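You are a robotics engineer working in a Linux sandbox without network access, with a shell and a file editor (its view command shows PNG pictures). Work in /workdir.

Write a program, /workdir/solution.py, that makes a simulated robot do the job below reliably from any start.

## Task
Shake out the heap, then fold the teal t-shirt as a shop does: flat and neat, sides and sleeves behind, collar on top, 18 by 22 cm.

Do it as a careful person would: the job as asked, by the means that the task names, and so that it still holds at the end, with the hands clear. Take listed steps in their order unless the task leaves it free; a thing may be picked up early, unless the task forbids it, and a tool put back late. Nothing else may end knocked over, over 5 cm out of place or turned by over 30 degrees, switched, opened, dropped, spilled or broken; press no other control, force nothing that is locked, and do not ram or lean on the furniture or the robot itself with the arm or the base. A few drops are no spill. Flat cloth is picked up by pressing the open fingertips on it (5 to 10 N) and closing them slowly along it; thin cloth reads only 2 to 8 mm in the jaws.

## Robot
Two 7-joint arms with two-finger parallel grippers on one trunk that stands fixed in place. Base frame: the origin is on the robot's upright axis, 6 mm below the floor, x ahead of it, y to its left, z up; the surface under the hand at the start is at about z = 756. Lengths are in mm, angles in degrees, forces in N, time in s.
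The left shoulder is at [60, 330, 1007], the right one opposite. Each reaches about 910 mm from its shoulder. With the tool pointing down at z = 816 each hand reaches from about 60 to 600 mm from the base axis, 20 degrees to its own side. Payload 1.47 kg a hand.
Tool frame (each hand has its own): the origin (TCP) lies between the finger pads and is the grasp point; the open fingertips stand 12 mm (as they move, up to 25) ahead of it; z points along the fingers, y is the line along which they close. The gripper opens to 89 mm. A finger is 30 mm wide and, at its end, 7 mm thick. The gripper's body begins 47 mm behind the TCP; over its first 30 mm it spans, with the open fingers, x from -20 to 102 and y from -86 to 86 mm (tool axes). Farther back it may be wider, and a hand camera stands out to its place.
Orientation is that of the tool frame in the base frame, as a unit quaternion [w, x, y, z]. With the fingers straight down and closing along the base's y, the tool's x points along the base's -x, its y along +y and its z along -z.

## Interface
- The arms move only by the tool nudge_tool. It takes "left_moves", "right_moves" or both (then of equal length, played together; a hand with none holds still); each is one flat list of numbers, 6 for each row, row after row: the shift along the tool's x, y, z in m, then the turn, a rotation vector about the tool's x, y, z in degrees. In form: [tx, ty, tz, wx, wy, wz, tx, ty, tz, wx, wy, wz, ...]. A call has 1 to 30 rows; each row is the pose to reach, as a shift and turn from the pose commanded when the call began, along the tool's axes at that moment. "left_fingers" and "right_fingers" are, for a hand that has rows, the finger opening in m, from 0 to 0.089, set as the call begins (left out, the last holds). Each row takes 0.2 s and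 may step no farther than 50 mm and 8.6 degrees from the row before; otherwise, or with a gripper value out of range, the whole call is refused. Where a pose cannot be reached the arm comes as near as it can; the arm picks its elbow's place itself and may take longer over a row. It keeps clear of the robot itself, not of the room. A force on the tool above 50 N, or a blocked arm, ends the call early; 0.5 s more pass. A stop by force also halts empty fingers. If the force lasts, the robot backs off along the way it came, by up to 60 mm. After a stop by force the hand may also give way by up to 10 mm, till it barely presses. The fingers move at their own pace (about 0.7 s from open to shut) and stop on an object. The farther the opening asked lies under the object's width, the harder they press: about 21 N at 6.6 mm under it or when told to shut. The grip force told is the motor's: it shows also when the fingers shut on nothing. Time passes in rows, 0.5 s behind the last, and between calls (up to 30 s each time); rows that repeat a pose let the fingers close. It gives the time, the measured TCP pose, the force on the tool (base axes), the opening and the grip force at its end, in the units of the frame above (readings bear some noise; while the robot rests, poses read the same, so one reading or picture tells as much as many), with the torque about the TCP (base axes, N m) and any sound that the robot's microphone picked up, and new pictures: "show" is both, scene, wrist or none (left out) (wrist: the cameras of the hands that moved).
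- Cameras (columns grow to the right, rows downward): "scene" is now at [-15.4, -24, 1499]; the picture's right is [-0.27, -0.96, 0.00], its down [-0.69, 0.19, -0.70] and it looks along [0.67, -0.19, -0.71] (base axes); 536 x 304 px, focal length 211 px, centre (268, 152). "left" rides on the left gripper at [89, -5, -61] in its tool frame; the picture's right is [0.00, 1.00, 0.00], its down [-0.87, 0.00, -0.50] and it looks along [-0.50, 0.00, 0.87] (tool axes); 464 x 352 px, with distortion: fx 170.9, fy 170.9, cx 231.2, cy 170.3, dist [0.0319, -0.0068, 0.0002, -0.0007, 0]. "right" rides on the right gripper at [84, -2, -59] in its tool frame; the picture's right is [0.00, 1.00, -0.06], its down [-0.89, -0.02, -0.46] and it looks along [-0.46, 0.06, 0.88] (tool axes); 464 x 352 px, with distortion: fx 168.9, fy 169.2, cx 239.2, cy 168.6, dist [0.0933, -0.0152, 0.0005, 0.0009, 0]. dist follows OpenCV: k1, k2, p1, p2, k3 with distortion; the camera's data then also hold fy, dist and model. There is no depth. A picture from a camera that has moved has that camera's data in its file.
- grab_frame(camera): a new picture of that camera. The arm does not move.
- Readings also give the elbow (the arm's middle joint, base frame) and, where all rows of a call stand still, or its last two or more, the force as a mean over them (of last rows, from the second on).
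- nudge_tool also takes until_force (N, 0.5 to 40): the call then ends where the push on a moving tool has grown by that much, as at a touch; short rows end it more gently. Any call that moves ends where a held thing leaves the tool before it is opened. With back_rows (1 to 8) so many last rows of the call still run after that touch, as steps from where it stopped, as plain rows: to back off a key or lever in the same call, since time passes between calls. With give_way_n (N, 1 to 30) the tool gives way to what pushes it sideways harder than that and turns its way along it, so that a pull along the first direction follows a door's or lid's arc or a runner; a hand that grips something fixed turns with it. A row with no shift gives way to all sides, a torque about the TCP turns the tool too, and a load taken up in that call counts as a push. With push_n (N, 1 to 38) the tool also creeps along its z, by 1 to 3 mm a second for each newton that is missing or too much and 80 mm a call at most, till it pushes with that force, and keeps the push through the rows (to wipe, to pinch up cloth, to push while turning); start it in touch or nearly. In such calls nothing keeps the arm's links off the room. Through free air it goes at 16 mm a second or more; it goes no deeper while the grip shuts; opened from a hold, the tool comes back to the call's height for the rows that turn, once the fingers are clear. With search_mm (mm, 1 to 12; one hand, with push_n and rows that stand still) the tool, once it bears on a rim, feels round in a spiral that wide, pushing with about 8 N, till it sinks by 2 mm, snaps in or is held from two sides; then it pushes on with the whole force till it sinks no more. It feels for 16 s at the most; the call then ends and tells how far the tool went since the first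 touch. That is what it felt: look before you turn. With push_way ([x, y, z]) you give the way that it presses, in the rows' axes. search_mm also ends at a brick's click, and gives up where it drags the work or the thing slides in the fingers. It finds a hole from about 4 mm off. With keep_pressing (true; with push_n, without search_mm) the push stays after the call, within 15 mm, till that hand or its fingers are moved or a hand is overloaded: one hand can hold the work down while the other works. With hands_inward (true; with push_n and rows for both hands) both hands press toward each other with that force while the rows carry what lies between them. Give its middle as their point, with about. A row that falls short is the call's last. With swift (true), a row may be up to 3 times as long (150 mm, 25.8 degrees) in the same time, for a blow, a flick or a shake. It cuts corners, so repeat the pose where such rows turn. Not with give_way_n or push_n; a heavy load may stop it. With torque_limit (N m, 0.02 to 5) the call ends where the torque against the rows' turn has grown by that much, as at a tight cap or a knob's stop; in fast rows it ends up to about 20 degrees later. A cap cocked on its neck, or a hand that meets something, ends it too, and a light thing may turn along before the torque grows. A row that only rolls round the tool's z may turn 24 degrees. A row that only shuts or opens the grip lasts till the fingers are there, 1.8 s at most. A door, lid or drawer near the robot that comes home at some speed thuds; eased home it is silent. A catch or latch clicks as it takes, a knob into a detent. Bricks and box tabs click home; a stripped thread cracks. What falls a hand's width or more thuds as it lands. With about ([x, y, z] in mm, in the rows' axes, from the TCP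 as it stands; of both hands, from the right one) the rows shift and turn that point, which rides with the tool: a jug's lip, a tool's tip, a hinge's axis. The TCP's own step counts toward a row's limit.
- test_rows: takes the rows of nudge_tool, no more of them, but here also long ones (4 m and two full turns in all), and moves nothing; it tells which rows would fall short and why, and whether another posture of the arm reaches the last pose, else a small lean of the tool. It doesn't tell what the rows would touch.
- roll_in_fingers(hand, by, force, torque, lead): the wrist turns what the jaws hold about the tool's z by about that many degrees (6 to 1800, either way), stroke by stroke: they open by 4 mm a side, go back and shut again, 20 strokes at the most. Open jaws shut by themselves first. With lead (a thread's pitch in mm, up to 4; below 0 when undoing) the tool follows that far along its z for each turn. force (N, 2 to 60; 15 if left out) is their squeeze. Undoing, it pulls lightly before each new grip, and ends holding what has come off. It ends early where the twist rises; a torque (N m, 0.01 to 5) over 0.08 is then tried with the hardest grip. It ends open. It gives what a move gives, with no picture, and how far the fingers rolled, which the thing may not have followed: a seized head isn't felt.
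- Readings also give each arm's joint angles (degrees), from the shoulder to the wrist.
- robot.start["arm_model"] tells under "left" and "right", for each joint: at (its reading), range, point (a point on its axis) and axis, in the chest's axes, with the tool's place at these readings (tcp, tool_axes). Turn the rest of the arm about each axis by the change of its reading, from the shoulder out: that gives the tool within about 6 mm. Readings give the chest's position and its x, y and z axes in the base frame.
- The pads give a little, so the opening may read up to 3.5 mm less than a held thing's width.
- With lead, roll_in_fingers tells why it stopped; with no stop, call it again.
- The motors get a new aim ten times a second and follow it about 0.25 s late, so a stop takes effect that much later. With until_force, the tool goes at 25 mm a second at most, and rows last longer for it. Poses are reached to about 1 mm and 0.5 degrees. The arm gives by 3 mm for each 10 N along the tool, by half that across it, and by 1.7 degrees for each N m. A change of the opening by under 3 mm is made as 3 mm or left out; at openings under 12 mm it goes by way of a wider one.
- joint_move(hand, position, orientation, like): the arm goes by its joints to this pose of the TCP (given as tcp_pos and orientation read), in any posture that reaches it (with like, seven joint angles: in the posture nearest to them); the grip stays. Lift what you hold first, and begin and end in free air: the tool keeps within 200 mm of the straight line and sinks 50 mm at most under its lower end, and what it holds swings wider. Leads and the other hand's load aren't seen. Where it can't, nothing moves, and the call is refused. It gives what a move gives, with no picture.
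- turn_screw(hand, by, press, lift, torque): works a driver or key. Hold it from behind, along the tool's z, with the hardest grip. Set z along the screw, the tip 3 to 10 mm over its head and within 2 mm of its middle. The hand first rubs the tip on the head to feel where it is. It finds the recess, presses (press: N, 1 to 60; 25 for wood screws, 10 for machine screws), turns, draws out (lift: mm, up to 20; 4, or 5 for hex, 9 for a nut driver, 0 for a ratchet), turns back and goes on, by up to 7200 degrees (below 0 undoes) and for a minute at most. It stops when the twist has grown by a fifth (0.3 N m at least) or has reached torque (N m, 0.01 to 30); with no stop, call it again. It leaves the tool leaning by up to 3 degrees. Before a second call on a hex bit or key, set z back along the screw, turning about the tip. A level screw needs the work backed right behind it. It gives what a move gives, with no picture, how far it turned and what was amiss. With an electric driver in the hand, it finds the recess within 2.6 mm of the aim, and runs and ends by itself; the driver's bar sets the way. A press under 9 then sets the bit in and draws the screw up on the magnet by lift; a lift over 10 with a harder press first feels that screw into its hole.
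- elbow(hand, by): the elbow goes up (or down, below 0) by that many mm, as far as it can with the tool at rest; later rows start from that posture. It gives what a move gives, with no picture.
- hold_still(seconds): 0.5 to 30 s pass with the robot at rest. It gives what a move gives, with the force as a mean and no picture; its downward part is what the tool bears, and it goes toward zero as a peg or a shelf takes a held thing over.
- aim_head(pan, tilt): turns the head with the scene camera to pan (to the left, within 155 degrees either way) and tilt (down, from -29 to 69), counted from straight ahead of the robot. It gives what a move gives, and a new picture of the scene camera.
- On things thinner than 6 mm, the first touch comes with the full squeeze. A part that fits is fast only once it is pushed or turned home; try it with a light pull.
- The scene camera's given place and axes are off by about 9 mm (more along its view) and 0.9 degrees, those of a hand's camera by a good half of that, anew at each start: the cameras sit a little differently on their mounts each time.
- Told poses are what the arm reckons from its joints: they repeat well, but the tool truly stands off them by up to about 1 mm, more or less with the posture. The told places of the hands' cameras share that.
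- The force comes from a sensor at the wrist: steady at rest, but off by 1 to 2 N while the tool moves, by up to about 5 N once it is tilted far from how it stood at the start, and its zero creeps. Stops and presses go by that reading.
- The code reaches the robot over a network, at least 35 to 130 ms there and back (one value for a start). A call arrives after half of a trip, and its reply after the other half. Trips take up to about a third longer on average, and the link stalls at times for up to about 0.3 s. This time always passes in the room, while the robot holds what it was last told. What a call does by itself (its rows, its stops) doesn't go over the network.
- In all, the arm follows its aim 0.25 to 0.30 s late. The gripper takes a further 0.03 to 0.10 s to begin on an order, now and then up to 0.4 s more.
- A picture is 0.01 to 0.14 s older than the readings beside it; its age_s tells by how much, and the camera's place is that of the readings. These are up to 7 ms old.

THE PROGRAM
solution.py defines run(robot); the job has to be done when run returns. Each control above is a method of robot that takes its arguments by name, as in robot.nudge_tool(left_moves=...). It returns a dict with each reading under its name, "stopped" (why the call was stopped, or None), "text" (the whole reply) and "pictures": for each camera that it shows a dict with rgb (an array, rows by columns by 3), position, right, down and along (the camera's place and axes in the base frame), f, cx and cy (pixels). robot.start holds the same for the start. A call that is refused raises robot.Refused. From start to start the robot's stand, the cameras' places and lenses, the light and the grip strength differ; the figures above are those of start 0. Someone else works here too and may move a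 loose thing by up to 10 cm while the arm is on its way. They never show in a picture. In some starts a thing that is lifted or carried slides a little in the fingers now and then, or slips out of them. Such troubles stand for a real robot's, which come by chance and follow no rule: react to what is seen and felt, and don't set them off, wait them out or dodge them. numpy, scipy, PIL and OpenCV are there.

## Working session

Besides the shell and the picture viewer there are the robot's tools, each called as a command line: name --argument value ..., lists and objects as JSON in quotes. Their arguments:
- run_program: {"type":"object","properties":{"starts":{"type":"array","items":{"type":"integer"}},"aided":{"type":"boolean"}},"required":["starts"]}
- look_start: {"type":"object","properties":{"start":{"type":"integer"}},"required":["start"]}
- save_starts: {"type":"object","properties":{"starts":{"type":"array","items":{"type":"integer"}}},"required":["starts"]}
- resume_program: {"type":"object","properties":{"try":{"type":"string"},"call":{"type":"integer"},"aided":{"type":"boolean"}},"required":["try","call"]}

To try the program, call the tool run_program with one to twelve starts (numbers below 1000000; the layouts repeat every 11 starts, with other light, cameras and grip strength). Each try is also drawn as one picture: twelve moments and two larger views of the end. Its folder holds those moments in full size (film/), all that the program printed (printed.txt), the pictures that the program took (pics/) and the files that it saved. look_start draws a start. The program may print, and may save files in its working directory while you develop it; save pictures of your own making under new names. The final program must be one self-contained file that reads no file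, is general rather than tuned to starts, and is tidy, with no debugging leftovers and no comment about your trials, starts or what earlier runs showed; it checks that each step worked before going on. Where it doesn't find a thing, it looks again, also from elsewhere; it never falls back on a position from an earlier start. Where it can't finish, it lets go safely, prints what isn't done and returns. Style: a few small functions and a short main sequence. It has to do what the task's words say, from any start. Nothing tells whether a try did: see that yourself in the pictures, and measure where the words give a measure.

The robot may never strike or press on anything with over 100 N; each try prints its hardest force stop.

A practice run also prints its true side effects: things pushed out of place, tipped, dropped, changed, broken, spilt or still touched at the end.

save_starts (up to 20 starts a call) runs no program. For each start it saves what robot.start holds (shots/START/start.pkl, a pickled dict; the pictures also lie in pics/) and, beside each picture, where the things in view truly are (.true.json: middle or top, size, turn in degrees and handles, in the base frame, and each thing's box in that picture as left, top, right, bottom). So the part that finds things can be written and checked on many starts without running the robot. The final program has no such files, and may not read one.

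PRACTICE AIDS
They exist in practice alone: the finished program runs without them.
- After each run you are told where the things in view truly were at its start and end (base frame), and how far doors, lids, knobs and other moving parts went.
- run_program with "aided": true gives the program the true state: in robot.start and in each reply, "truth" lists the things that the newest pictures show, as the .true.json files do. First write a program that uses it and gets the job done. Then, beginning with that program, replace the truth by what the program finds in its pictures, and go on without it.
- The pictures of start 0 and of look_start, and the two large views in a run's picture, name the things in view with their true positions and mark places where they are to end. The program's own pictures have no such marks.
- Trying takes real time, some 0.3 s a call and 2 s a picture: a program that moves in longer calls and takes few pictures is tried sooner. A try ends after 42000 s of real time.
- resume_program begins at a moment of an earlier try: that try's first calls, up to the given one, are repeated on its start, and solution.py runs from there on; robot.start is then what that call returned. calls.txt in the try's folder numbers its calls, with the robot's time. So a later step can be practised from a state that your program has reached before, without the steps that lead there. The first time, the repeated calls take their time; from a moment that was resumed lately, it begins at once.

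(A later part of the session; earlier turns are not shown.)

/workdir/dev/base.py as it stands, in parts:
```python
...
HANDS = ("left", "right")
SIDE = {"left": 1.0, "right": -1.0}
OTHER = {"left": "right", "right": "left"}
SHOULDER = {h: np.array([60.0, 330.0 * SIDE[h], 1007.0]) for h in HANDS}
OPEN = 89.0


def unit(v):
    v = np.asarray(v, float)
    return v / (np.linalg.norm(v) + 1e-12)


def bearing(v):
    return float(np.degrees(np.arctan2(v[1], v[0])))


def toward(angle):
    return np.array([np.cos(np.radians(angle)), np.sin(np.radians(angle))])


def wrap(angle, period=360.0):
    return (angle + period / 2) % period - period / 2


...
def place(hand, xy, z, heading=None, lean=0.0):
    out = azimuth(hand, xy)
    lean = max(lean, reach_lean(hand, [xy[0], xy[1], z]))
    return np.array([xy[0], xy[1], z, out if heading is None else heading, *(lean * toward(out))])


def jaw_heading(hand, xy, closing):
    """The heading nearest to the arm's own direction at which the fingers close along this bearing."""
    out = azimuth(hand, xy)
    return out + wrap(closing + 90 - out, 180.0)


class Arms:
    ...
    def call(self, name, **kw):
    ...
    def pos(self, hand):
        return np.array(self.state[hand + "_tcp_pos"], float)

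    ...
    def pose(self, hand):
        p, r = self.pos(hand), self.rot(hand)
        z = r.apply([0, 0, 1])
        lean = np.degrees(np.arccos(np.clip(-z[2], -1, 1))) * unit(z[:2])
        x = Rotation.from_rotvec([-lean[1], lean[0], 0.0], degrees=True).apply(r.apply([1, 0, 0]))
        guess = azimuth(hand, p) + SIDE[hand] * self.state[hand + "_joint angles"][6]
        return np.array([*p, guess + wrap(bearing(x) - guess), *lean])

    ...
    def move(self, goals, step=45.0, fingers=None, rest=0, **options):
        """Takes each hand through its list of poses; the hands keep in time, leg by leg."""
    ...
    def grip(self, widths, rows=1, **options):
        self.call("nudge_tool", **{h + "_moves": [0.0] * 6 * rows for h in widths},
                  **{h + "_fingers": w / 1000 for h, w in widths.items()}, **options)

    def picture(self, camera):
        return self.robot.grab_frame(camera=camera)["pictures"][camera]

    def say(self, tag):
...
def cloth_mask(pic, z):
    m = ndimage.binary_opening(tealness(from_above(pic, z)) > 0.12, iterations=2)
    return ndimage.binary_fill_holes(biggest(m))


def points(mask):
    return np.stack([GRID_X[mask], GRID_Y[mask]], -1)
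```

run_program --starts '[0,1,5]' --aided true

```text
start 0: the program ran to its end; ended at 55 s after 37 calls; force stops 0; side effects: ski tee is still touched; picture: runs/003_start0/film.png
truly, at the start (base frame, mm): teal t-shirt middle [614.0, -243.0, 793.0], its own corners (two of the hem, then the upper outer ends) [[540.0, -202.0, 757.0], [579.0, -228.0, 758.0], [669.0, -261.0, 757.0], [576.0, -170.0, 757.0]], the middle of its top edge [630.0, -207.0, 757.0], 17% lying open
truly, at the end (base frame, mm): teal t-shirt middle [513.0, 94.0, 771.0], its own corners (two of the hem, then the upper outer ends) [[505.0, 174.0, 763.0], [464.0, 318.0, 768.0], [517.0, 111.0, 757.0], [499.0, -132.0, 770.0]], the middle of its top edge [564.0, -26.0, 757.0], 40% lying open
 1081, 15, 0, 0] w 88.7 F [-0.3, 0.0, 0.7] el 1288 | r [519, 57, 1402, 40, 54, 45] w 4.9 F [-1.1, -1.0, 1.5] el 1304
      truth [[514, 69, 1112], [553, 81, 1077], [608, 77, 1164], [497, 95, 1266]] [578, 100, 1336] 0.11 1433.0
laid       t 31.2 real 208 | l [400, 420, 1080, 15, 0, 0] w 88.7 F [-0.6, 0.3, -0.1] el 1288 | r [468, -313, 793, 70, -1, 0] w 4.9 F [-0.3, 1.1, 3.4] el 1290
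      truth [[467, -147, 757], [509, -85, 757], [575, -104, 771], [418, -201, 774]] [494, -259, 780] 0.26 819.0
tip by head [520. -84.] 235.03842239089337
tip by hand [512. -72.] 245.1723067558814 [499.32307692 -89.31076923]
over       t 36.4 real 312 | l [499, -89, 777, -103, 0, 0] w 70.0 F [-0.8, 0.6, 1.3] el 1198 | r [468, -313, 792, 70, -1, 0] w 4.9 F [-0.1, 0.5, 3.4] el 1290
      truth [[466, -148, 757], [508, -85, 757], [575, -104, 770], [418, -202, 773]] [493, -259, 780] 0.26 819.0
pinched    t 38.8 real 351 | l [500, -90, 783, -103, 0, 0] w 6.8 F [0.6, -0.5, 5.2] el 1201 | r [468, -313, 793, 70, -1, 0] w 4.9 F [0.1, 0.5, 3.3] el 1290
      truth [[466, -148, 757], [500, -85, 758], [574, -103, 767], [419, -202, 772]] [493, -259, 780] 0.25 819.0
short left [-2.  2.  7. -0.  1. -0.] [49.2, -8.6, -8.0, 93.6, -3.9, 24.0, 2.6]
hang       t 45.2 real 424 | l [518, -58, 1403, -40, 54, -46] w 6.5 F [-2.1, 1.7, 2.5] el 1304 | r [400, -419, 1080, -15, 0, 0] w 88.7 F [0.1, 0.4, 0.7] el 1290
      truth [[501, -57, 1200], [535, -73, 1391], [531, -109, 1118], [552, -224, 1041]] [610, -37, 1066] 0.18 1426.0
short left [-4.  5. -4. -0. -1.  0.] [32.1, 8.1, -29.3, 141.4, 6.7, 32.3, -72.8]
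laid       t 48.2 real 454 | l [466, 315, 792, -70, -1, 0] w 6.5 F [-0.5, -0.1, 0.2] el 1291 | r [400, -420, 1080, -15, 0, 0] w 88.7 F [-0.2, -0.1, 0.0] el 1290
      truth [[505, 174, 763], [463, 318, 767], [517, 111, 757], [487, -129, 766]] [567, -26, 757] 0.42 802.0
tip by head [ 490. -138.] 453.6247788646471
tip by hand [ 484. -128.] 443.35746300248513 [ 495.8989899 -110.3030303]
over       t 52.0 real 501 | l [466, 314, 793, -70, 0, 1] w 6.5 F [-0.2, 0.4, -0.1] el 1291 | r [496, -110, 778, 93, 0, 0] w 70.0 F [0.0, -0.2, 0.3] el 1260
      truth [[505, 174, 763], [464, 318, 768], [517, 111, 757], [489, -129, 765]] [567, -26, 757] 0.42 802.0
pinched    t 54.7 real 539 | l [466, 314, 793, -70, 0, 0] w 6.5 F [-0.3, 0.4, 0.0] el 1291 | r [498, -109, 783, 93, 0, 0] w 4.0 F [0.8, 0.1, 4.4] el 1262
      truth [[505, 174, 763], [464, 318, 768], [517, 111, 757], [499, -132, 770]] [564, -26, 757] 0.4 803.0

start 1: the program ran to its end; ended at 64 s after 37 calls; force stops 0; side effects: ski tee is still touched; picture: runs/003_start1/film.png
truly, at the start (base frame, mm): teal t-shirt middle [576.0, -271.0, 787.0], its own corners (two of the hem, then the upper outer ends) [[495.0, -270.0, 755.0], [567.0, -265.0, 755.0], [610.0, -376.0, 755.0], [528.0, -190.0, 755.0]], the middle of its top edge [659.0, -303.0, 757.0], 20% lying open
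truly, at the end (base frame, mm): teal t-shirt middle [501.0, 107.0, 769.0], its own corners (two of the hem, then the upper outer ends) [[535.0, -22.0, 755.0], [526.0, -137.0, 771.0], [499.0, 123.0, 755.0], [477.0, 245.0, 755.0]], the middle of its top edge [492.0, 228.0, 755.0], 39% lying open
 F [0.6, 0.8, -0.9] el 1303
      truth [[557, 58, 1211], [551, 101, 1292], [629, 101, 1284], [501, 91, 1106]] [613, 124, 1288] 0.11 1443.0
laid       t 30.8 real 212 | l [399, 421, 1080, 15, 0, 0] w 88.7 F [-0.3, 0.3, -0.4] el 1289 | r [473, -311, 797, 70, 0, 0] w 8.1 F [0.4, 2.3, 8.6] el 1282
      truth [[465, -222, 759], [431, -257, 776], [516, -177, 758], [463, -186, 755]] [482, -163, 763] 0.21 815.0
tip by head [ 388. -130.] 200.24235316236172
tip by hand [ 384. -124.] 207.37454038526522 [ 401.6127321  -136.40848806]
over       t 36.5 real 349 | l [402, -136, 775, -65, 0, 0] w 69.9 F [-0.2, -0.1, -0.7] el 1217 | r [473, -312, 798, 70, 0, 0] w 8.1 F [0.1, 1.9, 8.2] el 1282
      truth [[465, -222, 760], [431, -258, 776], [516, -178, 758], [463, -186, 755]] [483, -163, 764] 0.21 815.0
pinched    t 42.1 real 452 | l [403, -138, 780, -65, 1, 0] w 6.1 F [-0.6, 0.5, 5.9] el 1219 | r [473, -312, 798, 70, 0, 0] w 8.1 F [0.3, 1.6, 7.9] el 1282
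      truth [[464, -222, 760], [431, -258, 777], [515, -177, 758], [461, -186, 755]] [479, -164, 763] 0.19 815.0
short left [ 4. -0. -5.  0. -1.  0.] [41.0, -7.8, -0.9, 94.0, 1.1, 24.4, -1.0]
short left [-2.  1.  6.  0.  1. -0.] [43.6, -8.6, -2.9, 94.0, -1.9, 23.8, 1.4]
hang       t 51.2 real 565 | l [518, -59, 1401, -40, 54, -46] w 6.1 F [0.3, 4.3, -2.4] el 1305 | r [399, -419, 1080, -15, 0, 0] w 88.7 F [0.1, 0.3, 0.5] el 1280
      truth [[570, -96, 1071], [552, -124, 981], [579, -40, 1108], [539, -67, 1369]] [538, -30, 1360] 0.11 1431.0
short left [-3.  4. -3. -0. -0.  0.] [21.0, 7.7, -18.3, 141.3, 3.7, 32.0, -70.4]
laid       t 55.4 real 622 | l [467, 314, 791, -70, 0, 0] w 4.9 F [-0.3, -0.3, 0.0] el 1291 | r [399, -419, 1081, -15, 0, 0] w 88.7 F [0.0, -0.2, 0.3] el 1280
      truth [[535, -21, 756], [538, -155, 767], [499, 123, 755], [477, 244, 755]] [492, 228, 755] 0.43 806.0
tip by head [ 548. -142.] 463.6305102126045
tip by hand [ 534. -152.] 471.2868022764907 [ 526.01898734 -133.82911392]
over       t 60.8 real 691 | l [467, 315, 792, -70, 0, 0] w 4.9 F [-0.5, 0.0, 0.1] el 1291 | r [526, -134, 776, 100, 0, 0] w 69.9 F [0.4, 0.0, 0.4] el 1245
      truth [[535, -21, 756], [541, -155, 767], [499, 123, 755], [477, 245, 755]] [492, 228, 755] 0.43 806.0
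pinched    t 63.6 real 720 | l [467, 315, 792, -70, 0, 0] w 4.9 F [-0.3, -0.2, 0.0] el 1291 | r [526, -133, 781, 100, 0, 0] w 4.9 F [-0.2, -0.7, 4.4] el 1248
      truth [[535, -22, 755], [526, -137, 771], [499, 123, 755], [477, 245, 755]] [492, 228, 755] 0.39 804.0

start 5: the program ran to its end; ended at 60 s after 37 calls; force stops 0; side effects: ski tee is still touched; picture: runs/003_start5/film.png
truly, at the start (base frame, mm): teal t-shirt middle [609.0, -190.0, 780.0], its own corners (two of the hem, then the upper outer ends) [[690.0, -179.0, 748.0], [619.0, -195.0, 748.0], [559.0, -92.0, 748.0], [670.0, -263.0, 748.0]], the middle of its top edge [523.0, -172.0, 750.0], 20% lying open
truly, at the end (base frame, mm): teal t-shirt middle [516.0, 58.0, 760.0], its own corners (two of the hem, then the upper outer ends) [[456.0, 17.0, 757.0], [542.0, -190.0, 769.0], [510.0, -96.0, 748.0], [465.0, 322.0, 773.0]], the middle of its top edge [483.0, 134.0, 749.0], 46% lying open
, -263, 748]] [522, -173, 750] 0.2 831.0
short right [-2. -2.  6.  0.  1.  0.] [51.4, -9.3, -10.0, 95.7, -4.5, 22.7, 3.0]
hang       t 27.4 real 151 | l [399, 420, 1080, 15, 0, 0] w 88.8 F [-0.3, -0.6, 0.2] el 1280 | r [518, 58, 1393, 40, 54, 46] w 8.8 F [-1.8, -1.9, 1.1] el 1305
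      truth [[604, 149, 1301], [585, 89, 1336], [542, 144, 1263], [594, 110, 1195]] [540, 76, 1233] 0.1 1427.0
laid       t 30.3 real 195 | l [400, 420, 1079, 15, 0, 0] w 88.8 F [0.0, 0.0, 0.1] el 1280 | r [468, -313, 787, 70, 0, 0] w 8.8 F [-0.5, 3.5, 9.8] el 1289
      truth [[483, -154, 748], [506, -241, 761], [408, -212, 751], [578, -89, 748]] [434, -250, 748] 0.23 806.0
tip by head [572. -94.] 242.52127741705465
tip by hand [572. -78.] 257.0551886268783 [569.6504065  -97.61788618]
over       t 35.8 real 323 | l [570, -97, 768, -115, 0, 0] w 70.0 F [-0.7, -0.3, -0.5] el 1139 | r [468, -313, 787, 70, 0, 0] w 8.8 F [-0.3, 2.3, 9.0] el 1289
      truth [[483, -154, 748], [506, -242, 761], [408, -213, 751], [578, -89, 749]] [434, -251, 748] 0.23 806.0
pinched    t 41.4 real 413 | l [570, -98, 772, -116, 0, 0] w 4.0 F [-0.8, -0.7, 5.1] el 1141 | r [468, -314, 787, 70, 0, 0] w 8.8 F [-0.1, 2.6, 8.6] el 1289
      truth [[483, -154, 748], [506, -242, 761], [408, -213, 751], [576, -88, 756]] [434, -251, 748] 0.22 806.0
hang       t 49.6 real 514 | l [521, -59, 1387, -40, 54, -45] w 4.0 F [0.6, -0.6, -1.1] el 1304 | r [400, -421, 1080, -15, 0, 0] w 88.8 F [-0.2, 0.1, -0.3] el 1290
      truth [[502, -72, 1092], [567, -156, 928], [527, -2, 965], [528, -65, 1370]] [497, -52, 1192] 0.17 1411.0
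laid       t 52.5 real 542 | l [468, 311, 787, -70, 0, 0] w 4.0 F [-0.4, -1.3, 0.0] el 1287 | r [400, -420, 1080, -15, 0, 0] w 88.8 F [0.0, 0.1, 0.1] el 1290
      truth [[456, 18, 757], [543, -196, 755], [509, -95, 748], [465, 323, 773]] [483, 134, 748] 0.48 792.0
tip by head [ 550. -200.] 517.3241247032657
tip by hand [ 538. -194.] 509.6165715515931 [ 539.07843137 -174.69281046]
over       t 57.6 real 606 | l [468, 311, 788, -70, 0, 0] w 4.0 F [0.3, 0.2, -0.3] el 1287 | r [539, -175, 768, 99, 0, 0] w 69.6 F [0.2, -0.8, -0.7] el 1250
      truth [[456, 18, 757], [544, -196, 754], [509, -95, 748], [465, 322, 773]] [483, 134, 749] 0.48 792.0
pinched    t 60.0 real 635 | l [468, 311, 788, -70, 0, 0] w 4.0 F [0.0, 0.0, -0.1] el 1287 | r [540, -175, 773, 99, 0, 0] w 3.6 F [-0.1, 0.2, 5.0] el 1252
      truth [[456, 17, 757], [542, -190, 769], [510, -96, 748], [465, 322, 773]] [483, 134, 749] 0.46 792.0
```

```bash
cd /workdir; ls runs
```

```text
002_start1
003_start0
003_start1
003_start5
```

```bash
cd /workdir
ls runs/003_start5/pics | grep png | tr '\n' ' '; grep touch runs/003_start*/printed.txt | cut -c1-150; cat runs/003_start5/calls.txt | tr '\n' ';'
cat > dev/mont.py <<'EOF'
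import cv2, numpy as np, sys, glob
def mont(ims, cols, out='dev/m.png'):
    h=max(i.shape[0] for i in ims); w=max(i.shape[1] for i in ims)
    ims=[cv2.copyMakeBorder(i,0,h-i.shape[0],0,w-i.shape[1],0) for i in ims]
    while len(ims)%cols: ims.append(np.zeros_like(ims[0]))
    cv2.imwrite(out,np.vstack([np.hstack(ims[i:i+cols]) for i in range(0,len(ims),cols)]))
if __name__=='__main__':
    cols=int(sys.argv[1]); ims=[]
    for f in sys.argv[2:]:
        im=cv2.imread(f); cv2.putText(im,f.replace('runs/','').replace('/pics',''),(3,12),0,0.4,(0,255,255)); ims.append(im)
    mont(ims,cols)
EOF
python3 dev/mont.py 3 $(for s in 0 1 5; do ls runs/003_start$s/pics/*.png | tail -n 5 | head -n 3; done)
```

```text
000_left.png 000_right.png 000_scene.png 014_scene.png 020_scene.png 022_scene.png 024_left.png 030_left.png 035_scene.png 037_scene.png 039_right.png 044_right.png 045_scene.png runs/003_start0/printed.txt:touch 89   t 5.6 real 4 | l [450, 200, 768, -18, 0, 0] w 88.7 F [-0.5, 0.1, 0.8] el 1283 | r [614, -243, 980, 9, 0, 0] w 8
runs/003_start0/printed.txt:touch 60   t 8.7 real 6 | l [449, 200, 777, -18, 0, 0] w 59.9 F [-1.2, 0.4, 1.9] el 1286 | r [614, -243, 980, 9, 0, 0] w 8
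runs/003_start0/printed.txt:touch 30   t 11.6 real 8 | l [451, 200, 780, -19, 0, 0] w 30.1 F [-0.6, 0.0, 1.1] el 1287 | r [614, -243, 980, 9, 0, 0] w 
runs/003_start0/printed.txt:touch 0    t 14.5 real 10 | l [449, 200, 780, -18, 0, 0] w 0.0 F [-0.5, 0.1, 1.0] el 1287 | r [614, -243, 980, 9, 0, 0] w 
runs/003_start1/printed.txt:touch 89   t 6.0 real 4 | l [451, 200, 766, -18, 0, 0] w 88.7 F [-0.6, -0.3, 0.9] el 1282 | r [576, -271, 980, 7, 0, 0] w 
runs/003_start1/printed.txt:touch 60   t 9.1 real 7 | l [450, 201, 775, -19, 0, 0] w 60.0 F [-0.2, 0.0, 0.8] el 1286 | r [576, -271, 980, 7, 0, 0] w 8
runs/003_start1/printed.txt:touch 30   t 12.1 real 9 | l [450, 200, 779, -18, 0, 0] w 29.9 F [-0.3, -0.1, 0.2] el 1287 | r [576, -271, 980, 7, 0, 0] w
runs/003_start1/printed.txt:touch 0    t 15.2 real 11 | l [450, 201, 778, -18, 0, 0] w 0.0 F [-0.9, 0.3, 2.0] el 1287 | r [576, -271, 980, 7, 0, 0] w 
runs/003_start5/printed.txt:touch 89   t 6.1 real 4 | l [450, 200, 759, -19, 0, 0] w 88.8 F [-0.1, 0.0, 1.1] el 1278 | r [609, -190, 980, 14, 0, 0] w 
runs/003_start5/printed.txt:touch 60   t 9.5 real 7 | l [450, 200, 768, -19, 0, 0] w 60.0 F [-0.1, 0.1, 1.2] el 1282 | r [609, -190, 980, 14, 0, 0] w 
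runs/003_start5/printed.txt:touch 30   t 12.8 real 9 | l [450, 200, 772, -19, 0, 0] w 29.5 F [-0.4, 0.2, 1.4] el 1283 | r [609, -190, 980, 14, 0, 0] w
runs/003_start5/printed.txt:touch 0    t 16.0 real 11 | l [450, 200, 771, -19, 0, 0] w 0.0 F [-0.6, 0.0, 0.9] el 1283 | r [609, -190, 980, 14, 0, 0] w
1 2.2 s nudge_tool;2 3.6 s nudge_tool;3 6.1 s nudge_tool;4 7.5 s nudge_tool;5 9.5 s nudge_tool;6 10.9 s nudge_tool;7 12.8 s nudge_tool;8 14.1 s nudge_tool;9 16.0 s nudge_tool;10 18.3 s nudge_tool;11 19.5 s aim_head;12 20.9 s nudge_tool;13 22.9 s nudge_tool;14 25.7 s nudge_tool;15 27.4 s nudge_tool;16 27.5 s grab_frame;17 30.3 s nudge_tool;18 30.4 s grab_frame;19 33.0 s nudge_tool;20 33.0 s grab_frame;21 34.9 s nudge_tool;22 35.8 s nudge_tool;23 41.4 s nudge_tool;24 41.4 s grab_frame;25 45.1 s nudge_tool;26 47.7 s nudge_tool;27 49.6 s nudge_tool;28 49.7 s grab_frame;29 52.5 s nudge_tool;30 52.6 s grab_frame;31 55.0 s nudge_tool;32 55.0 s grab_frame;33 56.8 s nudge_tool;34 57.6 s nudge_tool;35 60.0 s nudge_tool;36 60.0 s grab_frame;37 60.1 s grab_frame;
```

View /workdir/dev/m.png

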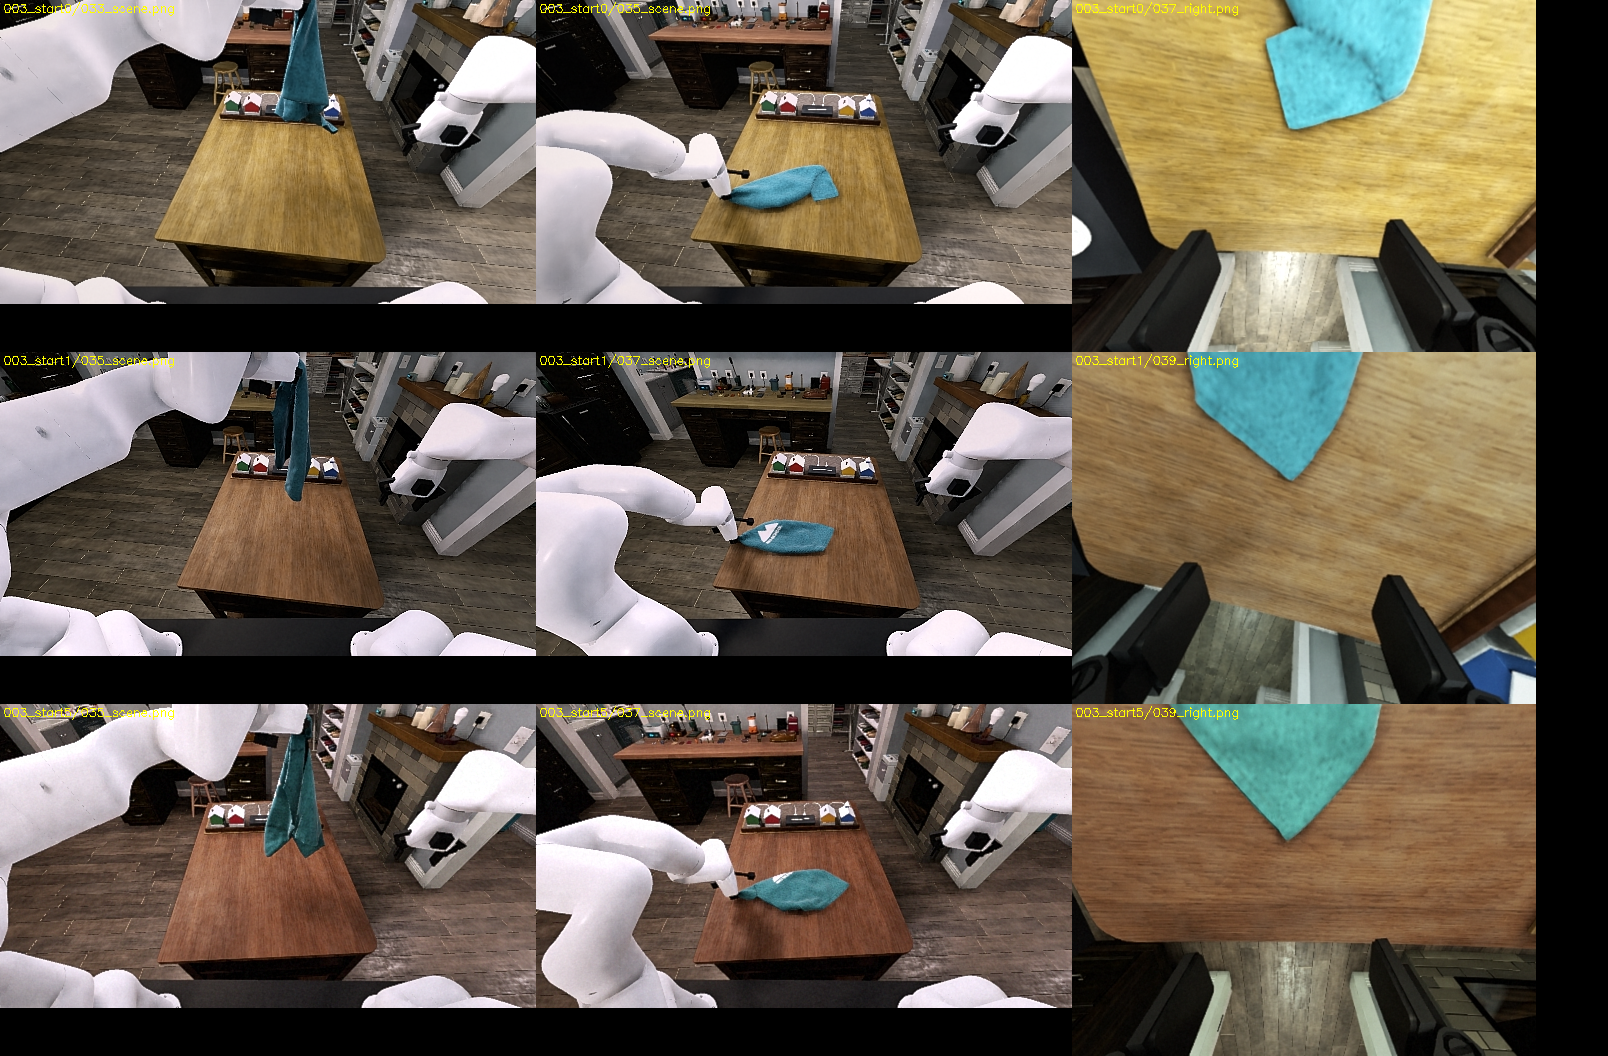

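```bash
cd /workdir
python3 - <<'EOF'
s=open('dev/base.py').read()
s=s.replace('''OPEN = 89.0
''','''OPEN = 89.0
_LOG = open("log.txt", "w", buffering=1)
def print(*a):
    _LOG.write(" ".join(str(x) for x in a) + "\\n")
''')
open('dev/base.py','w').write(s)
EOF
cat > dev/e3.py <<'EOF'
import pickle
def park(hand, z=1080):
    return place(hand, [400, 400 * SIDE[hand]], z)

def keep(a, name, cams):
    pics = {c: a.picture(c) for c in cams}
    pickle.dump(dict(pics=pics, state={k: v for k, v in a.state.items() if k != "pictures"}), open(name + ".pkl", "wb"))
    return pics

def hang_and_lay(a, hand, tz):
    s = SIDE[hand]
    p = a.pose(hand)
    up = place(hand, p[:2], tz + 220, p[3])
    top = place(hand, [520, -s * 60], tz + 640, lean=70)
    low = top - [0, 0, 130, 0, 0, 0]
    end = place(hand, [470, s * 310], tz + 50, lean=0)
    end[3] = -s * 70
    mid = place(hand, [520, -s * 200], tz + 560)
    o = OTHER[hand]
    q = a.pose(o)
    a.move({hand: [up, top], o: [q + [0, 0, 150, 0, 0, 0], park(o)]}, step=120)
    a.move({hand: [low, top, top, low, top, top]}, step=140)
    a.say("hang")
    a.move({hand: [mid, end]}, step=90)
    a.say("laid")

def tips(w):
    return float(np.interp(w, [0, 30, 60, 75, 89], [24, 24.5, 21, 17.5, 12]))

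def pinch_far(a, hand, tz, score, tag, near=None):
    P = points(cloth_mask(a.picture("scene"), tz + 8))
    tip = P[np.argmax(score(P))]
    way = unit(tip - P[np.linalg.norm(P - tip, axis=1) < 70].mean(0))
    head = jaw_heading(hand, tip, bearing(way) + 90)
    a.move({hand: place(hand, tip - 20 * toward(head), tz + 200, head)}, step=120, fingers={hand: OPEN})
    P = points(cloth_mask(keep(a, tag, [hand])[hand], tz + 6))
    P = P[np.linalg.norm(P - tip, axis=1) < 120]
    tip = P[np.argmax(score(P))]
    way = unit(tip - P[np.linalg.norm(P - tip, axis=1) < 50].mean(0))
    head = jaw_heading(hand, tip, bearing(way) + 90)
    at = tip - 22 * way
    print("tip", tip, at)
    a.move({hand: [place(hand, at, tz + 60, head), place(hand, at, tz + tips(60) + 3, head)]}, step=100, fingers={hand: 60})
    a.grip({hand: 0}, rows=1, push_n=5)
    a.say("pinched")

def release(a, hands):
    a.grip({h: 50 for h in hands})

def both_lay(a, tz, depth):
    pl, pr = a.pose("left"), a.pose("right")
    span = np.linalg.norm(pl[:2] - pr[:2])
    turn = wrap(90 - bearing(pl[:2] - pr[:2]))
    heads = {h: np.clip(a.pose(h)[3] + turn, -SIDE[h] * 10 - 130, -SIDE[h] * 10 + 130) for h in HANDS}
    def at(x, z, span):
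        return {h: place(h, [x, SIDE[h] * span / 2], z, heads[h]) for h in HANDS}
    def legs(*ps):
        return {h: [p[h] for p in ps] for h in HANDS}
    up = {h: a.pose(h) + [0, 0, 150, 0, 0, 0] for h in HANDS}
    up = {h: place(h, up[h][:2], up[h][2], up[h][3]) for h in HANDS}
    a.move(legs(up, at(520, tz + depth + 60, span - 10)), step=110)
    a.say("both up")
    a.move(at(520, tz + depth + 60, span + 90), until_force=2.5)
    a.say("stretched")
    span = np.linalg.norm(a.pos("left") - a.pos("right")) - 4
    print("span", span)
    keep(a, "hang%d" % a.state["clock"], ["scene"])
    a.move(legs(at(620, tz + depth + 50, span), at(380 + depth * 0.85, tz + depth + 20, span), at(330, tz + 70, span), at(310, tz + 40, span)), step=100)
    a.say("both laid")

def survey(a, tz, tag):
    a.move({h: [a.pose(h) + [0, 0, 100, 0, 0, 0], place(h, [470, SIDE[h] * 150], tz + 370, 0, )] for h in HANDS}, step=120, fingers={h: OPEN for h in HANDS})
    a.say(tag)
    keep(a, tag, ["left", "right"])

def run(robot):
    a = Arms(robot)
    a.say("start")
    a.call("aim_head", pan=0, tilt=50)
    c = points(cloth_mask(robot.start["pictures"]["right"], 800)).mean(0)
    a.move({"left": place("left", [450, 200], 810), "right": place("right", c, 1020)}, step=110)
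    a.move({"left": place("left", [450, 200], 745)}, until_force=3)
    tz = a.pos("left")[2] - 12
    print("tz", tz)
    a.move({"left": [place("left", [450, 200], 850), park("left")]}, step=110)
    c = points(cloth_mask(a.picture("right"), tz + 45)).mean(0)
    a.move({"right": place("right", c, tz + 75)}, step=45, fingers={"right": 60})
    a.grip({"right": 0})
    a.say("heap")
    hand = "right"
    for k in range(2):
        hang_and_lay(a, hand, tz)
        held = a.pos(hand)[:2]
        keep(a, "lay%d" % k, ["scene"])
        pinch_far(a, OTHER[hand], tz, lambda P: np.linalg.norm(P - held, axis=1), "tail%d" % k)
        if k == 0:
            release(a, [hand])
        hand = OTHER[hand]
    both_lay(a, tz, 370)
    pic = keep(a, "diag", ["scene"])["scene"]
    P = points(cloth_mask(pic, tz + 8))
    p3 = P[np.argmax(P[:, 0])]
    hand = "left" if p3[1] > 0 else "right"
    release(a, [hand])
    a.move({hand: [a.pose(hand) + [0, 0, 100, 0, 0, 0], place(hand, [480, SIDE[hand] * 60], tz + 370, 0)]}, step=120, fingers={hand: OPEN})
    keep(a, "diagtop", [hand])
    a.move({hand: park(hand)}, step=120)
    pinch_far(a, hand, tz, lambda P: P[:, 0], "third")
    both_lay(a, tz, 470)
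    release(a, HANDS)
    survey(a, tz, "flat")
EOF
cat dev/base.py dev/e3.py > solution.py
```

```text
(no output)
```

run_program --starts '[0,1,2,3,4,5,6,7,8,9,10,11]' --aided true

```text
start 0: the program ran to its end; ended at 73 s after 48 calls; force stops 0; side effects: none; picture: runs/004_start0/film.png
truly, at the start (base frame, mm): teal t-shirt middle [614.0, -243.0, 793.0], its own corners (two of the hem, then the upper outer ends) [[540.0, -202.0, 757.0], [579.0, -228.0, 758.0], [669.0, -261.0, 757.0], [576.0, -170.0, 757.0]], the middle of its top edge [630.0, -207.0, 757.0], 17% lying open
truly, at the end (base frame, mm): teal t-shirt middle [384.0, 10.0, 761.0], its own corners (two of the hem, then the upper outer ends) [[580.0, -134.0, 757.0], [593.0, 166.0, 765.0], [319.0, 241.0, 775.0], [307.0, -238.0, 774.0]], the middle of its top edge [369.0, 13.0, 762.0], 72% lying open

start 1: the program ran to its end; ended at 66 s after 48 calls; force stops 0; side effects: none; picture: runs/004_start1/film.png
truly, at the start (base frame, mm): teal t-shirt middle [576.0, -271.0, 787.0], its own corners (two of the hem, then the upper outer ends) [[495.0, -270.0, 755.0], [567.0, -265.0, 755.0], [610.0, -376.0, 755.0], [528.0, -190.0, 755.0]], the middle of its top edge [659.0, -303.0, 757.0], 20% lying open
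truly, at the end (base frame, mm): teal t-shirt middle [332.0, -42.0, 766.0], its own corners (two of the hem, then the upper outer ends) [[346.0, -172.0, 768.0], [521.0, -181.0, 770.0], [317.0, -181.0, 778.0], [371.0, 108.0, 755.0]], the middle of its top edge [330.0, 72.0, 770.0], 37% lying open

start 2: the program ran to its end; ended at 73 s after 48 calls; force stops 0; side effects: none; picture: runs/004_start2/film.png
truly, at the start (base frame, mm): teal t-shirt middle [616.0, -117.0, 785.0], its own corners (two of the hem, then the upper outer ends) [[536.0, -133.0, 753.0], [606.0, -112.0, 753.0], [673.0, -211.0, 753.0], [550.0, -49.0, 753.0]], the middle of its top edge [703.0, -129.0, 755.0], 20% lying open
truly, at the end (base frame, mm): teal t-shirt middle [315.0, 33.0, 767.0], its own corners (two of the hem, then the upper outer ends) [[301.0, -168.0, 767.0], [345.0, -134.0, 754.0], [319.0, 192.0, 770.0], [314.0, 184.0, 780.0]], the middle of its top edge [462.0, 127.0, 756.0], 33% lying open

start 3: the program ran to its end; ended at 73 s after 48 calls; force stops 0; side effects: none; picture: runs/004_start3/film.png
truly, at the start (base frame, mm): teal t-shirt middle [616.0, -201.0, 790.0], its own corners (two of the hem, then the upper outer ends) [[535.0, -198.0, 758.0], [607.0, -194.0, 758.0], [650.0, -306.0, 758.0], [568.0, -119.0, 758.0]], the middle of its top edge [698.0, -233.0, 760.0], 20% lying open
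truly, at the end (base frame, mm): teal t-shirt middle [370.0, -9.0, 765.0], its own corners (two of the hem, then the upper outer ends) [[329.0, -241.0, 759.0], [375.0, -127.0, 772.0], [331.0, 194.0, 765.0], [569.0, 3.0, 758.0]], the middle of its top edge [453.0, 138.0, 762.0], 58% lying open

start 4: the program ran to its end; ended at 71 s after 48 calls; force stops 0; side effects: none; picture: runs/004_start4/film.png
truly, at the start (base frame, mm): teal t-shirt middle [600.0, -184.0, 792.0], its own corners (two of the hem, then the upper outer ends) [[519.0, -192.0, 760.0], [590.0, -179.0, 760.0], [646.0, -284.0, 760.0], [542.0, -109.0, 760.0]], the middle of its top edge [685.0, -206.0, 762.0], 20% lying open
truly, at the end (base frame, mm): teal t-shirt middle [320.0, 32.0, 772.0], its own corners (two of the hem, then the upper outer ends) [[314.0, -176.0, 770.0], [361.0, -110.0, 761.0], [303.0, 210.0, 773.0], [323.0, 183.0, 786.0]], the middle of its top edge [466.0, 132.0, 771.0], 32% lying open

start 5: the program ran to its end; ended at 77 s after 48 calls; force stops 0; side effects: none; picture: runs/004_start5/film.png
truly, at the start (base frame, mm): teal t-shirt middle [609.0, -190.0, 780.0], its own corners (two of the hem, then the upper outer ends) [[690.0, -179.0, 748.0], [619.0, -195.0, 748.0], [559.0, -92.0, 748.0], [670.0, -263.0, 748.0]], the middle of its top edge [523.0, -172.0, 750.0], 20% lying open
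truly, at the end (base frame, mm): teal t-shirt middle [373.0, 11.0, 753.0], its own corners (two of the hem, then the upper outer ends) [[553.0, 179.0, 749.0], [585.0, -141.0, 753.0], [312.0, -233.0, 758.0], [311.0, 250.0, 763.0]], the middle of its top edge [367.0, 9.0, 753.0], 70% lying open

start 6: the program ran to its end; ended at 73 s after 48 calls; force stops 0; side effects: none; picture: runs/004_start6/film.png
truly, at the start (base frame, mm): teal t-shirt middle [602.0, -182.0, 780.0], its own corners (two of the hem, then the upper outer ends) [[682.0, -170.0, 748.0], [612.0, -187.0, 748.0], [551.0, -84.0, 748.0], [663.0, -254.0, 748.0]], the middle of its top edge [516.0, -164.0, 750.0], 20% lying open
truly, at the end (base frame, mm): teal t-shirt middle [375.0, 19.0, 752.0], its own corners (two of the hem, then the upper outer ends) [[581.0, 160.0, 748.0], [573.0, -158.0, 750.0], [307.0, -212.0, 762.0], [297.0, 269.0, 767.0]], the middle of its top edge [353.0, 34.0, 752.0], 71% lying open

start 7: the program ran to its end; ended at 76 s after 48 calls; force stops 0; side effects: none; picture: runs/004_start7/film.png
truly, at the start (base frame, mm): teal t-shirt middle [602.0, -129.0, 782.0], its own corners (two of the hem, then the upper outer ends) [[523.0, -144.0, 751.0], [592.0, -125.0, 751.0], [658.0, -225.0, 750.0], [539.0, -60.0, 750.0]], the middle of its top edge [690.0, -143.0, 752.0], 20% lying open
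truly, at the end (base frame, mm): teal t-shirt middle [359.0, 31.0, 760.0], its own corners (two of the hem, then the upper outer ends) [[527.0, -140.0, 751.0], [316.0, -210.0, 770.0], [385.0, 126.0, 758.0], [477.0, 197.0, 755.0]], the middle of its top edge [314.0, 181.0, 769.0], 57% lying open

start 8: the program ran to its end; ended at 69 s after 48 calls; force stops 0; side effects: ski tee on the floor; picture: runs/004_start8/film.png
truly, at the start (base frame, mm): teal t-shirt middle [572.0, -233.0, 788.0], its own corners (two of the hem, then the upper outer ends) [[653.0, -230.0, 756.0], [581.0, -239.0, 756.0], [532.0, -130.0, 756.0], [624.0, -311.0, 756.0]], the middle of its top edge [488.0, -205.0, 758.0], 20% lying open
truly, at the end (base frame, mm):

start 9: the program ran to its end; ended at 77 s after 48 calls; force stops 0; side effects: ski tee on the floor; picture: runs/004_start9/film.png
truly, at the start (base frame, mm): teal t-shirt middle [561.0, -248.0, 780.0], its own corners (two of the hem, then the upper outer ends) [[642.0, -248.0, 748.0], [570.0, -255.0, 748.0], [524.0, -144.0, 748.0], [611.0, -328.0, 748.0]], the middle of its top edge [478.0, -218.0, 750.0], 20% lying open
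truly, at the end (base frame, mm):

start 10: the program ran to its end; ended at 85 s after 48 calls; force stops 0; side effects: none; picture: runs/004_start10/film.png
truly, at the start (base frame, mm): teal t-shirt middle [593.0, -212.0, 785.0], its own corners (two of the hem, then the upper outer ends) [[512.0, -217.0, 753.0], [584.0, -206.0, 753.0], [636.0, -314.0, 753.0], [538.0, -135.0, 753.0]], the middle of its top edge [678.0, -237.0, 755.0], 20% lying open
truly, at the end (base frame, mm): teal t-shirt middle [343.0, -28.0, 763.0], its own corners (two of the hem, then the upper outer ends) [[314.0, -187.0, 760.0], [526.0, -189.0, 761.0], [323.0, -183.0, 769.0], [376.0, 139.0, 754.0]], the middle of its top edge [340.0, 80.0, 777.0], 36% lying open

start 11: the program ran to its end; ended at 78 s after 48 calls; force stops 0; side effects: none; picture: runs/004_start11/film.png
truly, at the start (base frame, mm): teal t-shirt middle [615.0, -243.0, 793.0], its own corners (two of the hem, then the upper outer ends) [[541.0, -202.0, 757.0], [579.0, -228.0, 758.0], [669.0, -261.0, 757.0], [576.0, -170.0, 757.0]], the middle of its top edge [630.0, -207.0, 757.0], 17% lying open
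truly, at the end (base frame, mm): teal t-shirt middle [375.0, 14.0, 761.0], its own corners (two of the hem, then the upper outer ends) [[555.0, -153.0, 758.0], [589.0, 159.0, 762.0], [319.0, 253.0, 781.0], [303.0, -221.0, 761.0]], the middle of its top edge [366.0, 21.0, 762.0], 71% lying open
```

```bash
cd /workdir; ls runs/004_start0; cut -c1-200 runs/004_start0/log.txt | grep -v truth | tail -22
```

```text
calls.txt
diag.pkl
diagtop.pkl
film
film.png
flat.pkl
hang46.pkl
hang66.pkl
lay0.pkl
lay1.pkl
log.txt
pics
printed.txt
solution.py
tail0.pkl
tail1.pkl
third.pkl
tip [522. -74.] [517.9856327 -95.6306462]
pinched    t 26.9 real 481 | l [520, -96, 784, -100, 0, -1] w 5.6 F [1.1, -0.3, 5.7] el 1188 | r [465, -314, 803, 70, -1, 0] w 4.0 F [0.1, 0.5, 1.1] el 1294
short left [-2.  2.  7.  0.  1. -0.] [50.1, -8.5, -8.8, 93.2, -4.2, 24.6, 2.9]
hang       t 32.9 real 647 | l [518, -58, 1403, -40, 54, -45] w 5.2 F [-0.6, 1.0, 2.1] el 1304 | r [400, -398, 1081, -12, 0, 0] w 50.4 F [0.2, 0.5, 0.4] el 1290
laid       t 36.5 real 718 | l [469, 312, 803, -70, 0, 1] w 5.2 F [-0.3, 0.0, 0.4] el 1293 | r [400, -398, 1080, -12, 0, 0] w 50.4 F [0.0, 0.1, 0.1] el 1290
tip [ 416. -126.] [ 426.59626454 -106.71997983]
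pinched    t 41.7 real 840 | l [469, 312, 803, -70, 0, 1] w 5.2 F [-0.1, -0.1, 0.3] el 1293 | r [427, -106, 783, 61, 1, 1] w 4.3 F [0.0, 0.0, 5.3] el 1284
both up    t 44.0 real 895 | l [520, 207, 1185, -65, 0, 0] w 5.2 F [-0.4, 0.0, -0.2] el 1294 | r [521, -203, 1183, 67, 0, 0] w 4.3 F [0.2, 0.2, -0.4] el 1293
stopped: stopped in row 2 (left hand): the force on the tool changed by as much as was asked; the commanded pose now lies on the row's line, as far along as the tool got
   >> stopped in row 2 (left hand): the force on the tool changed by as much as was asked; the commanded pose now lies on the row's line, as far along as the tool got
stretched  t 46.7 real 947 | l [519, 244, 1186, -64, 0, 0] w 5.2 F [-0.2, -2.4, -0.1] el 1297 | r [520, -245, 1186, 67, 0, 0] w 4.3 F [0.0, 2.3, -0.4] el 1297
span 484.8009206210642
both laid  t 49.2 real 1001 | l [311, 242, 794, -64, 0, 0] w 5.2 F [-0.5, -2.1, 0.2] el 1299 | r [309, -242, 796, 67, 0, 0] w 4.3 F [0.1, 1.9, -0.2] el 1300
tip [596.  92.] [574.76816924  86.23724348]
pinched    t 62.5 real 1568 | l [575, 85, 783, 15, 0, 0] w 5.6 F [-1.3, 0.7, 5.2] el 1225 | r [310, -243, 796, 67, 0, 0] w 4.3 F [0.3, 0.2, -0.2] el 1300
both up    t 64.6 real 1640 | l [517, 206, 1284, 53, 10, -3] w 5.2 F [-0.7, 0.3, 0.2] el 1293 | r [521, -204, 1286, 106, 9, 3] w 4.3 F [-0.1, 0.5, -0.7] el 1290
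stopped: stopped in row 2 (left hand): the force on the tool changed by as much as was asked; the commanded pose now lies on the row's line, as far along as the tool got
   >> stopped in row 2 (left hand): the force on the tool changed by as much as was asked; the commanded pose now lies on the row's line, as far along as the tool got
stretched  t 66.4 real 1698 | l [520, 225, 1284, 54, 9, -2] w 5.6 F [-0.2, -2.2, 0.3] el 1291 | r [520, -225, 1285, 106, 9, 2] w 4.3 F [0.0, 2.1, -0.4] el 1291
span 446.1008220387961
both laid  t 69.5 real 1788 | l [308, 226, 797, 54, 0, 0] w 5.6 F [-0.1, -2.2, 0.1] el 1301 | r [310, -227, 796, 106, 0, 0] w 4.3 F [-0.4, 2.6, -0.2] el 1301
flat       t 72.5 real 1812 | l [472, 151, 1125, 0, 0, 0] w 88.7 F [-0.5, 0.2, 0.4] el 1303 | r [471, -150, 1125, 0, 0, 0] w 88.7 F [0.1, 0.3, -0.3] el 1303
```

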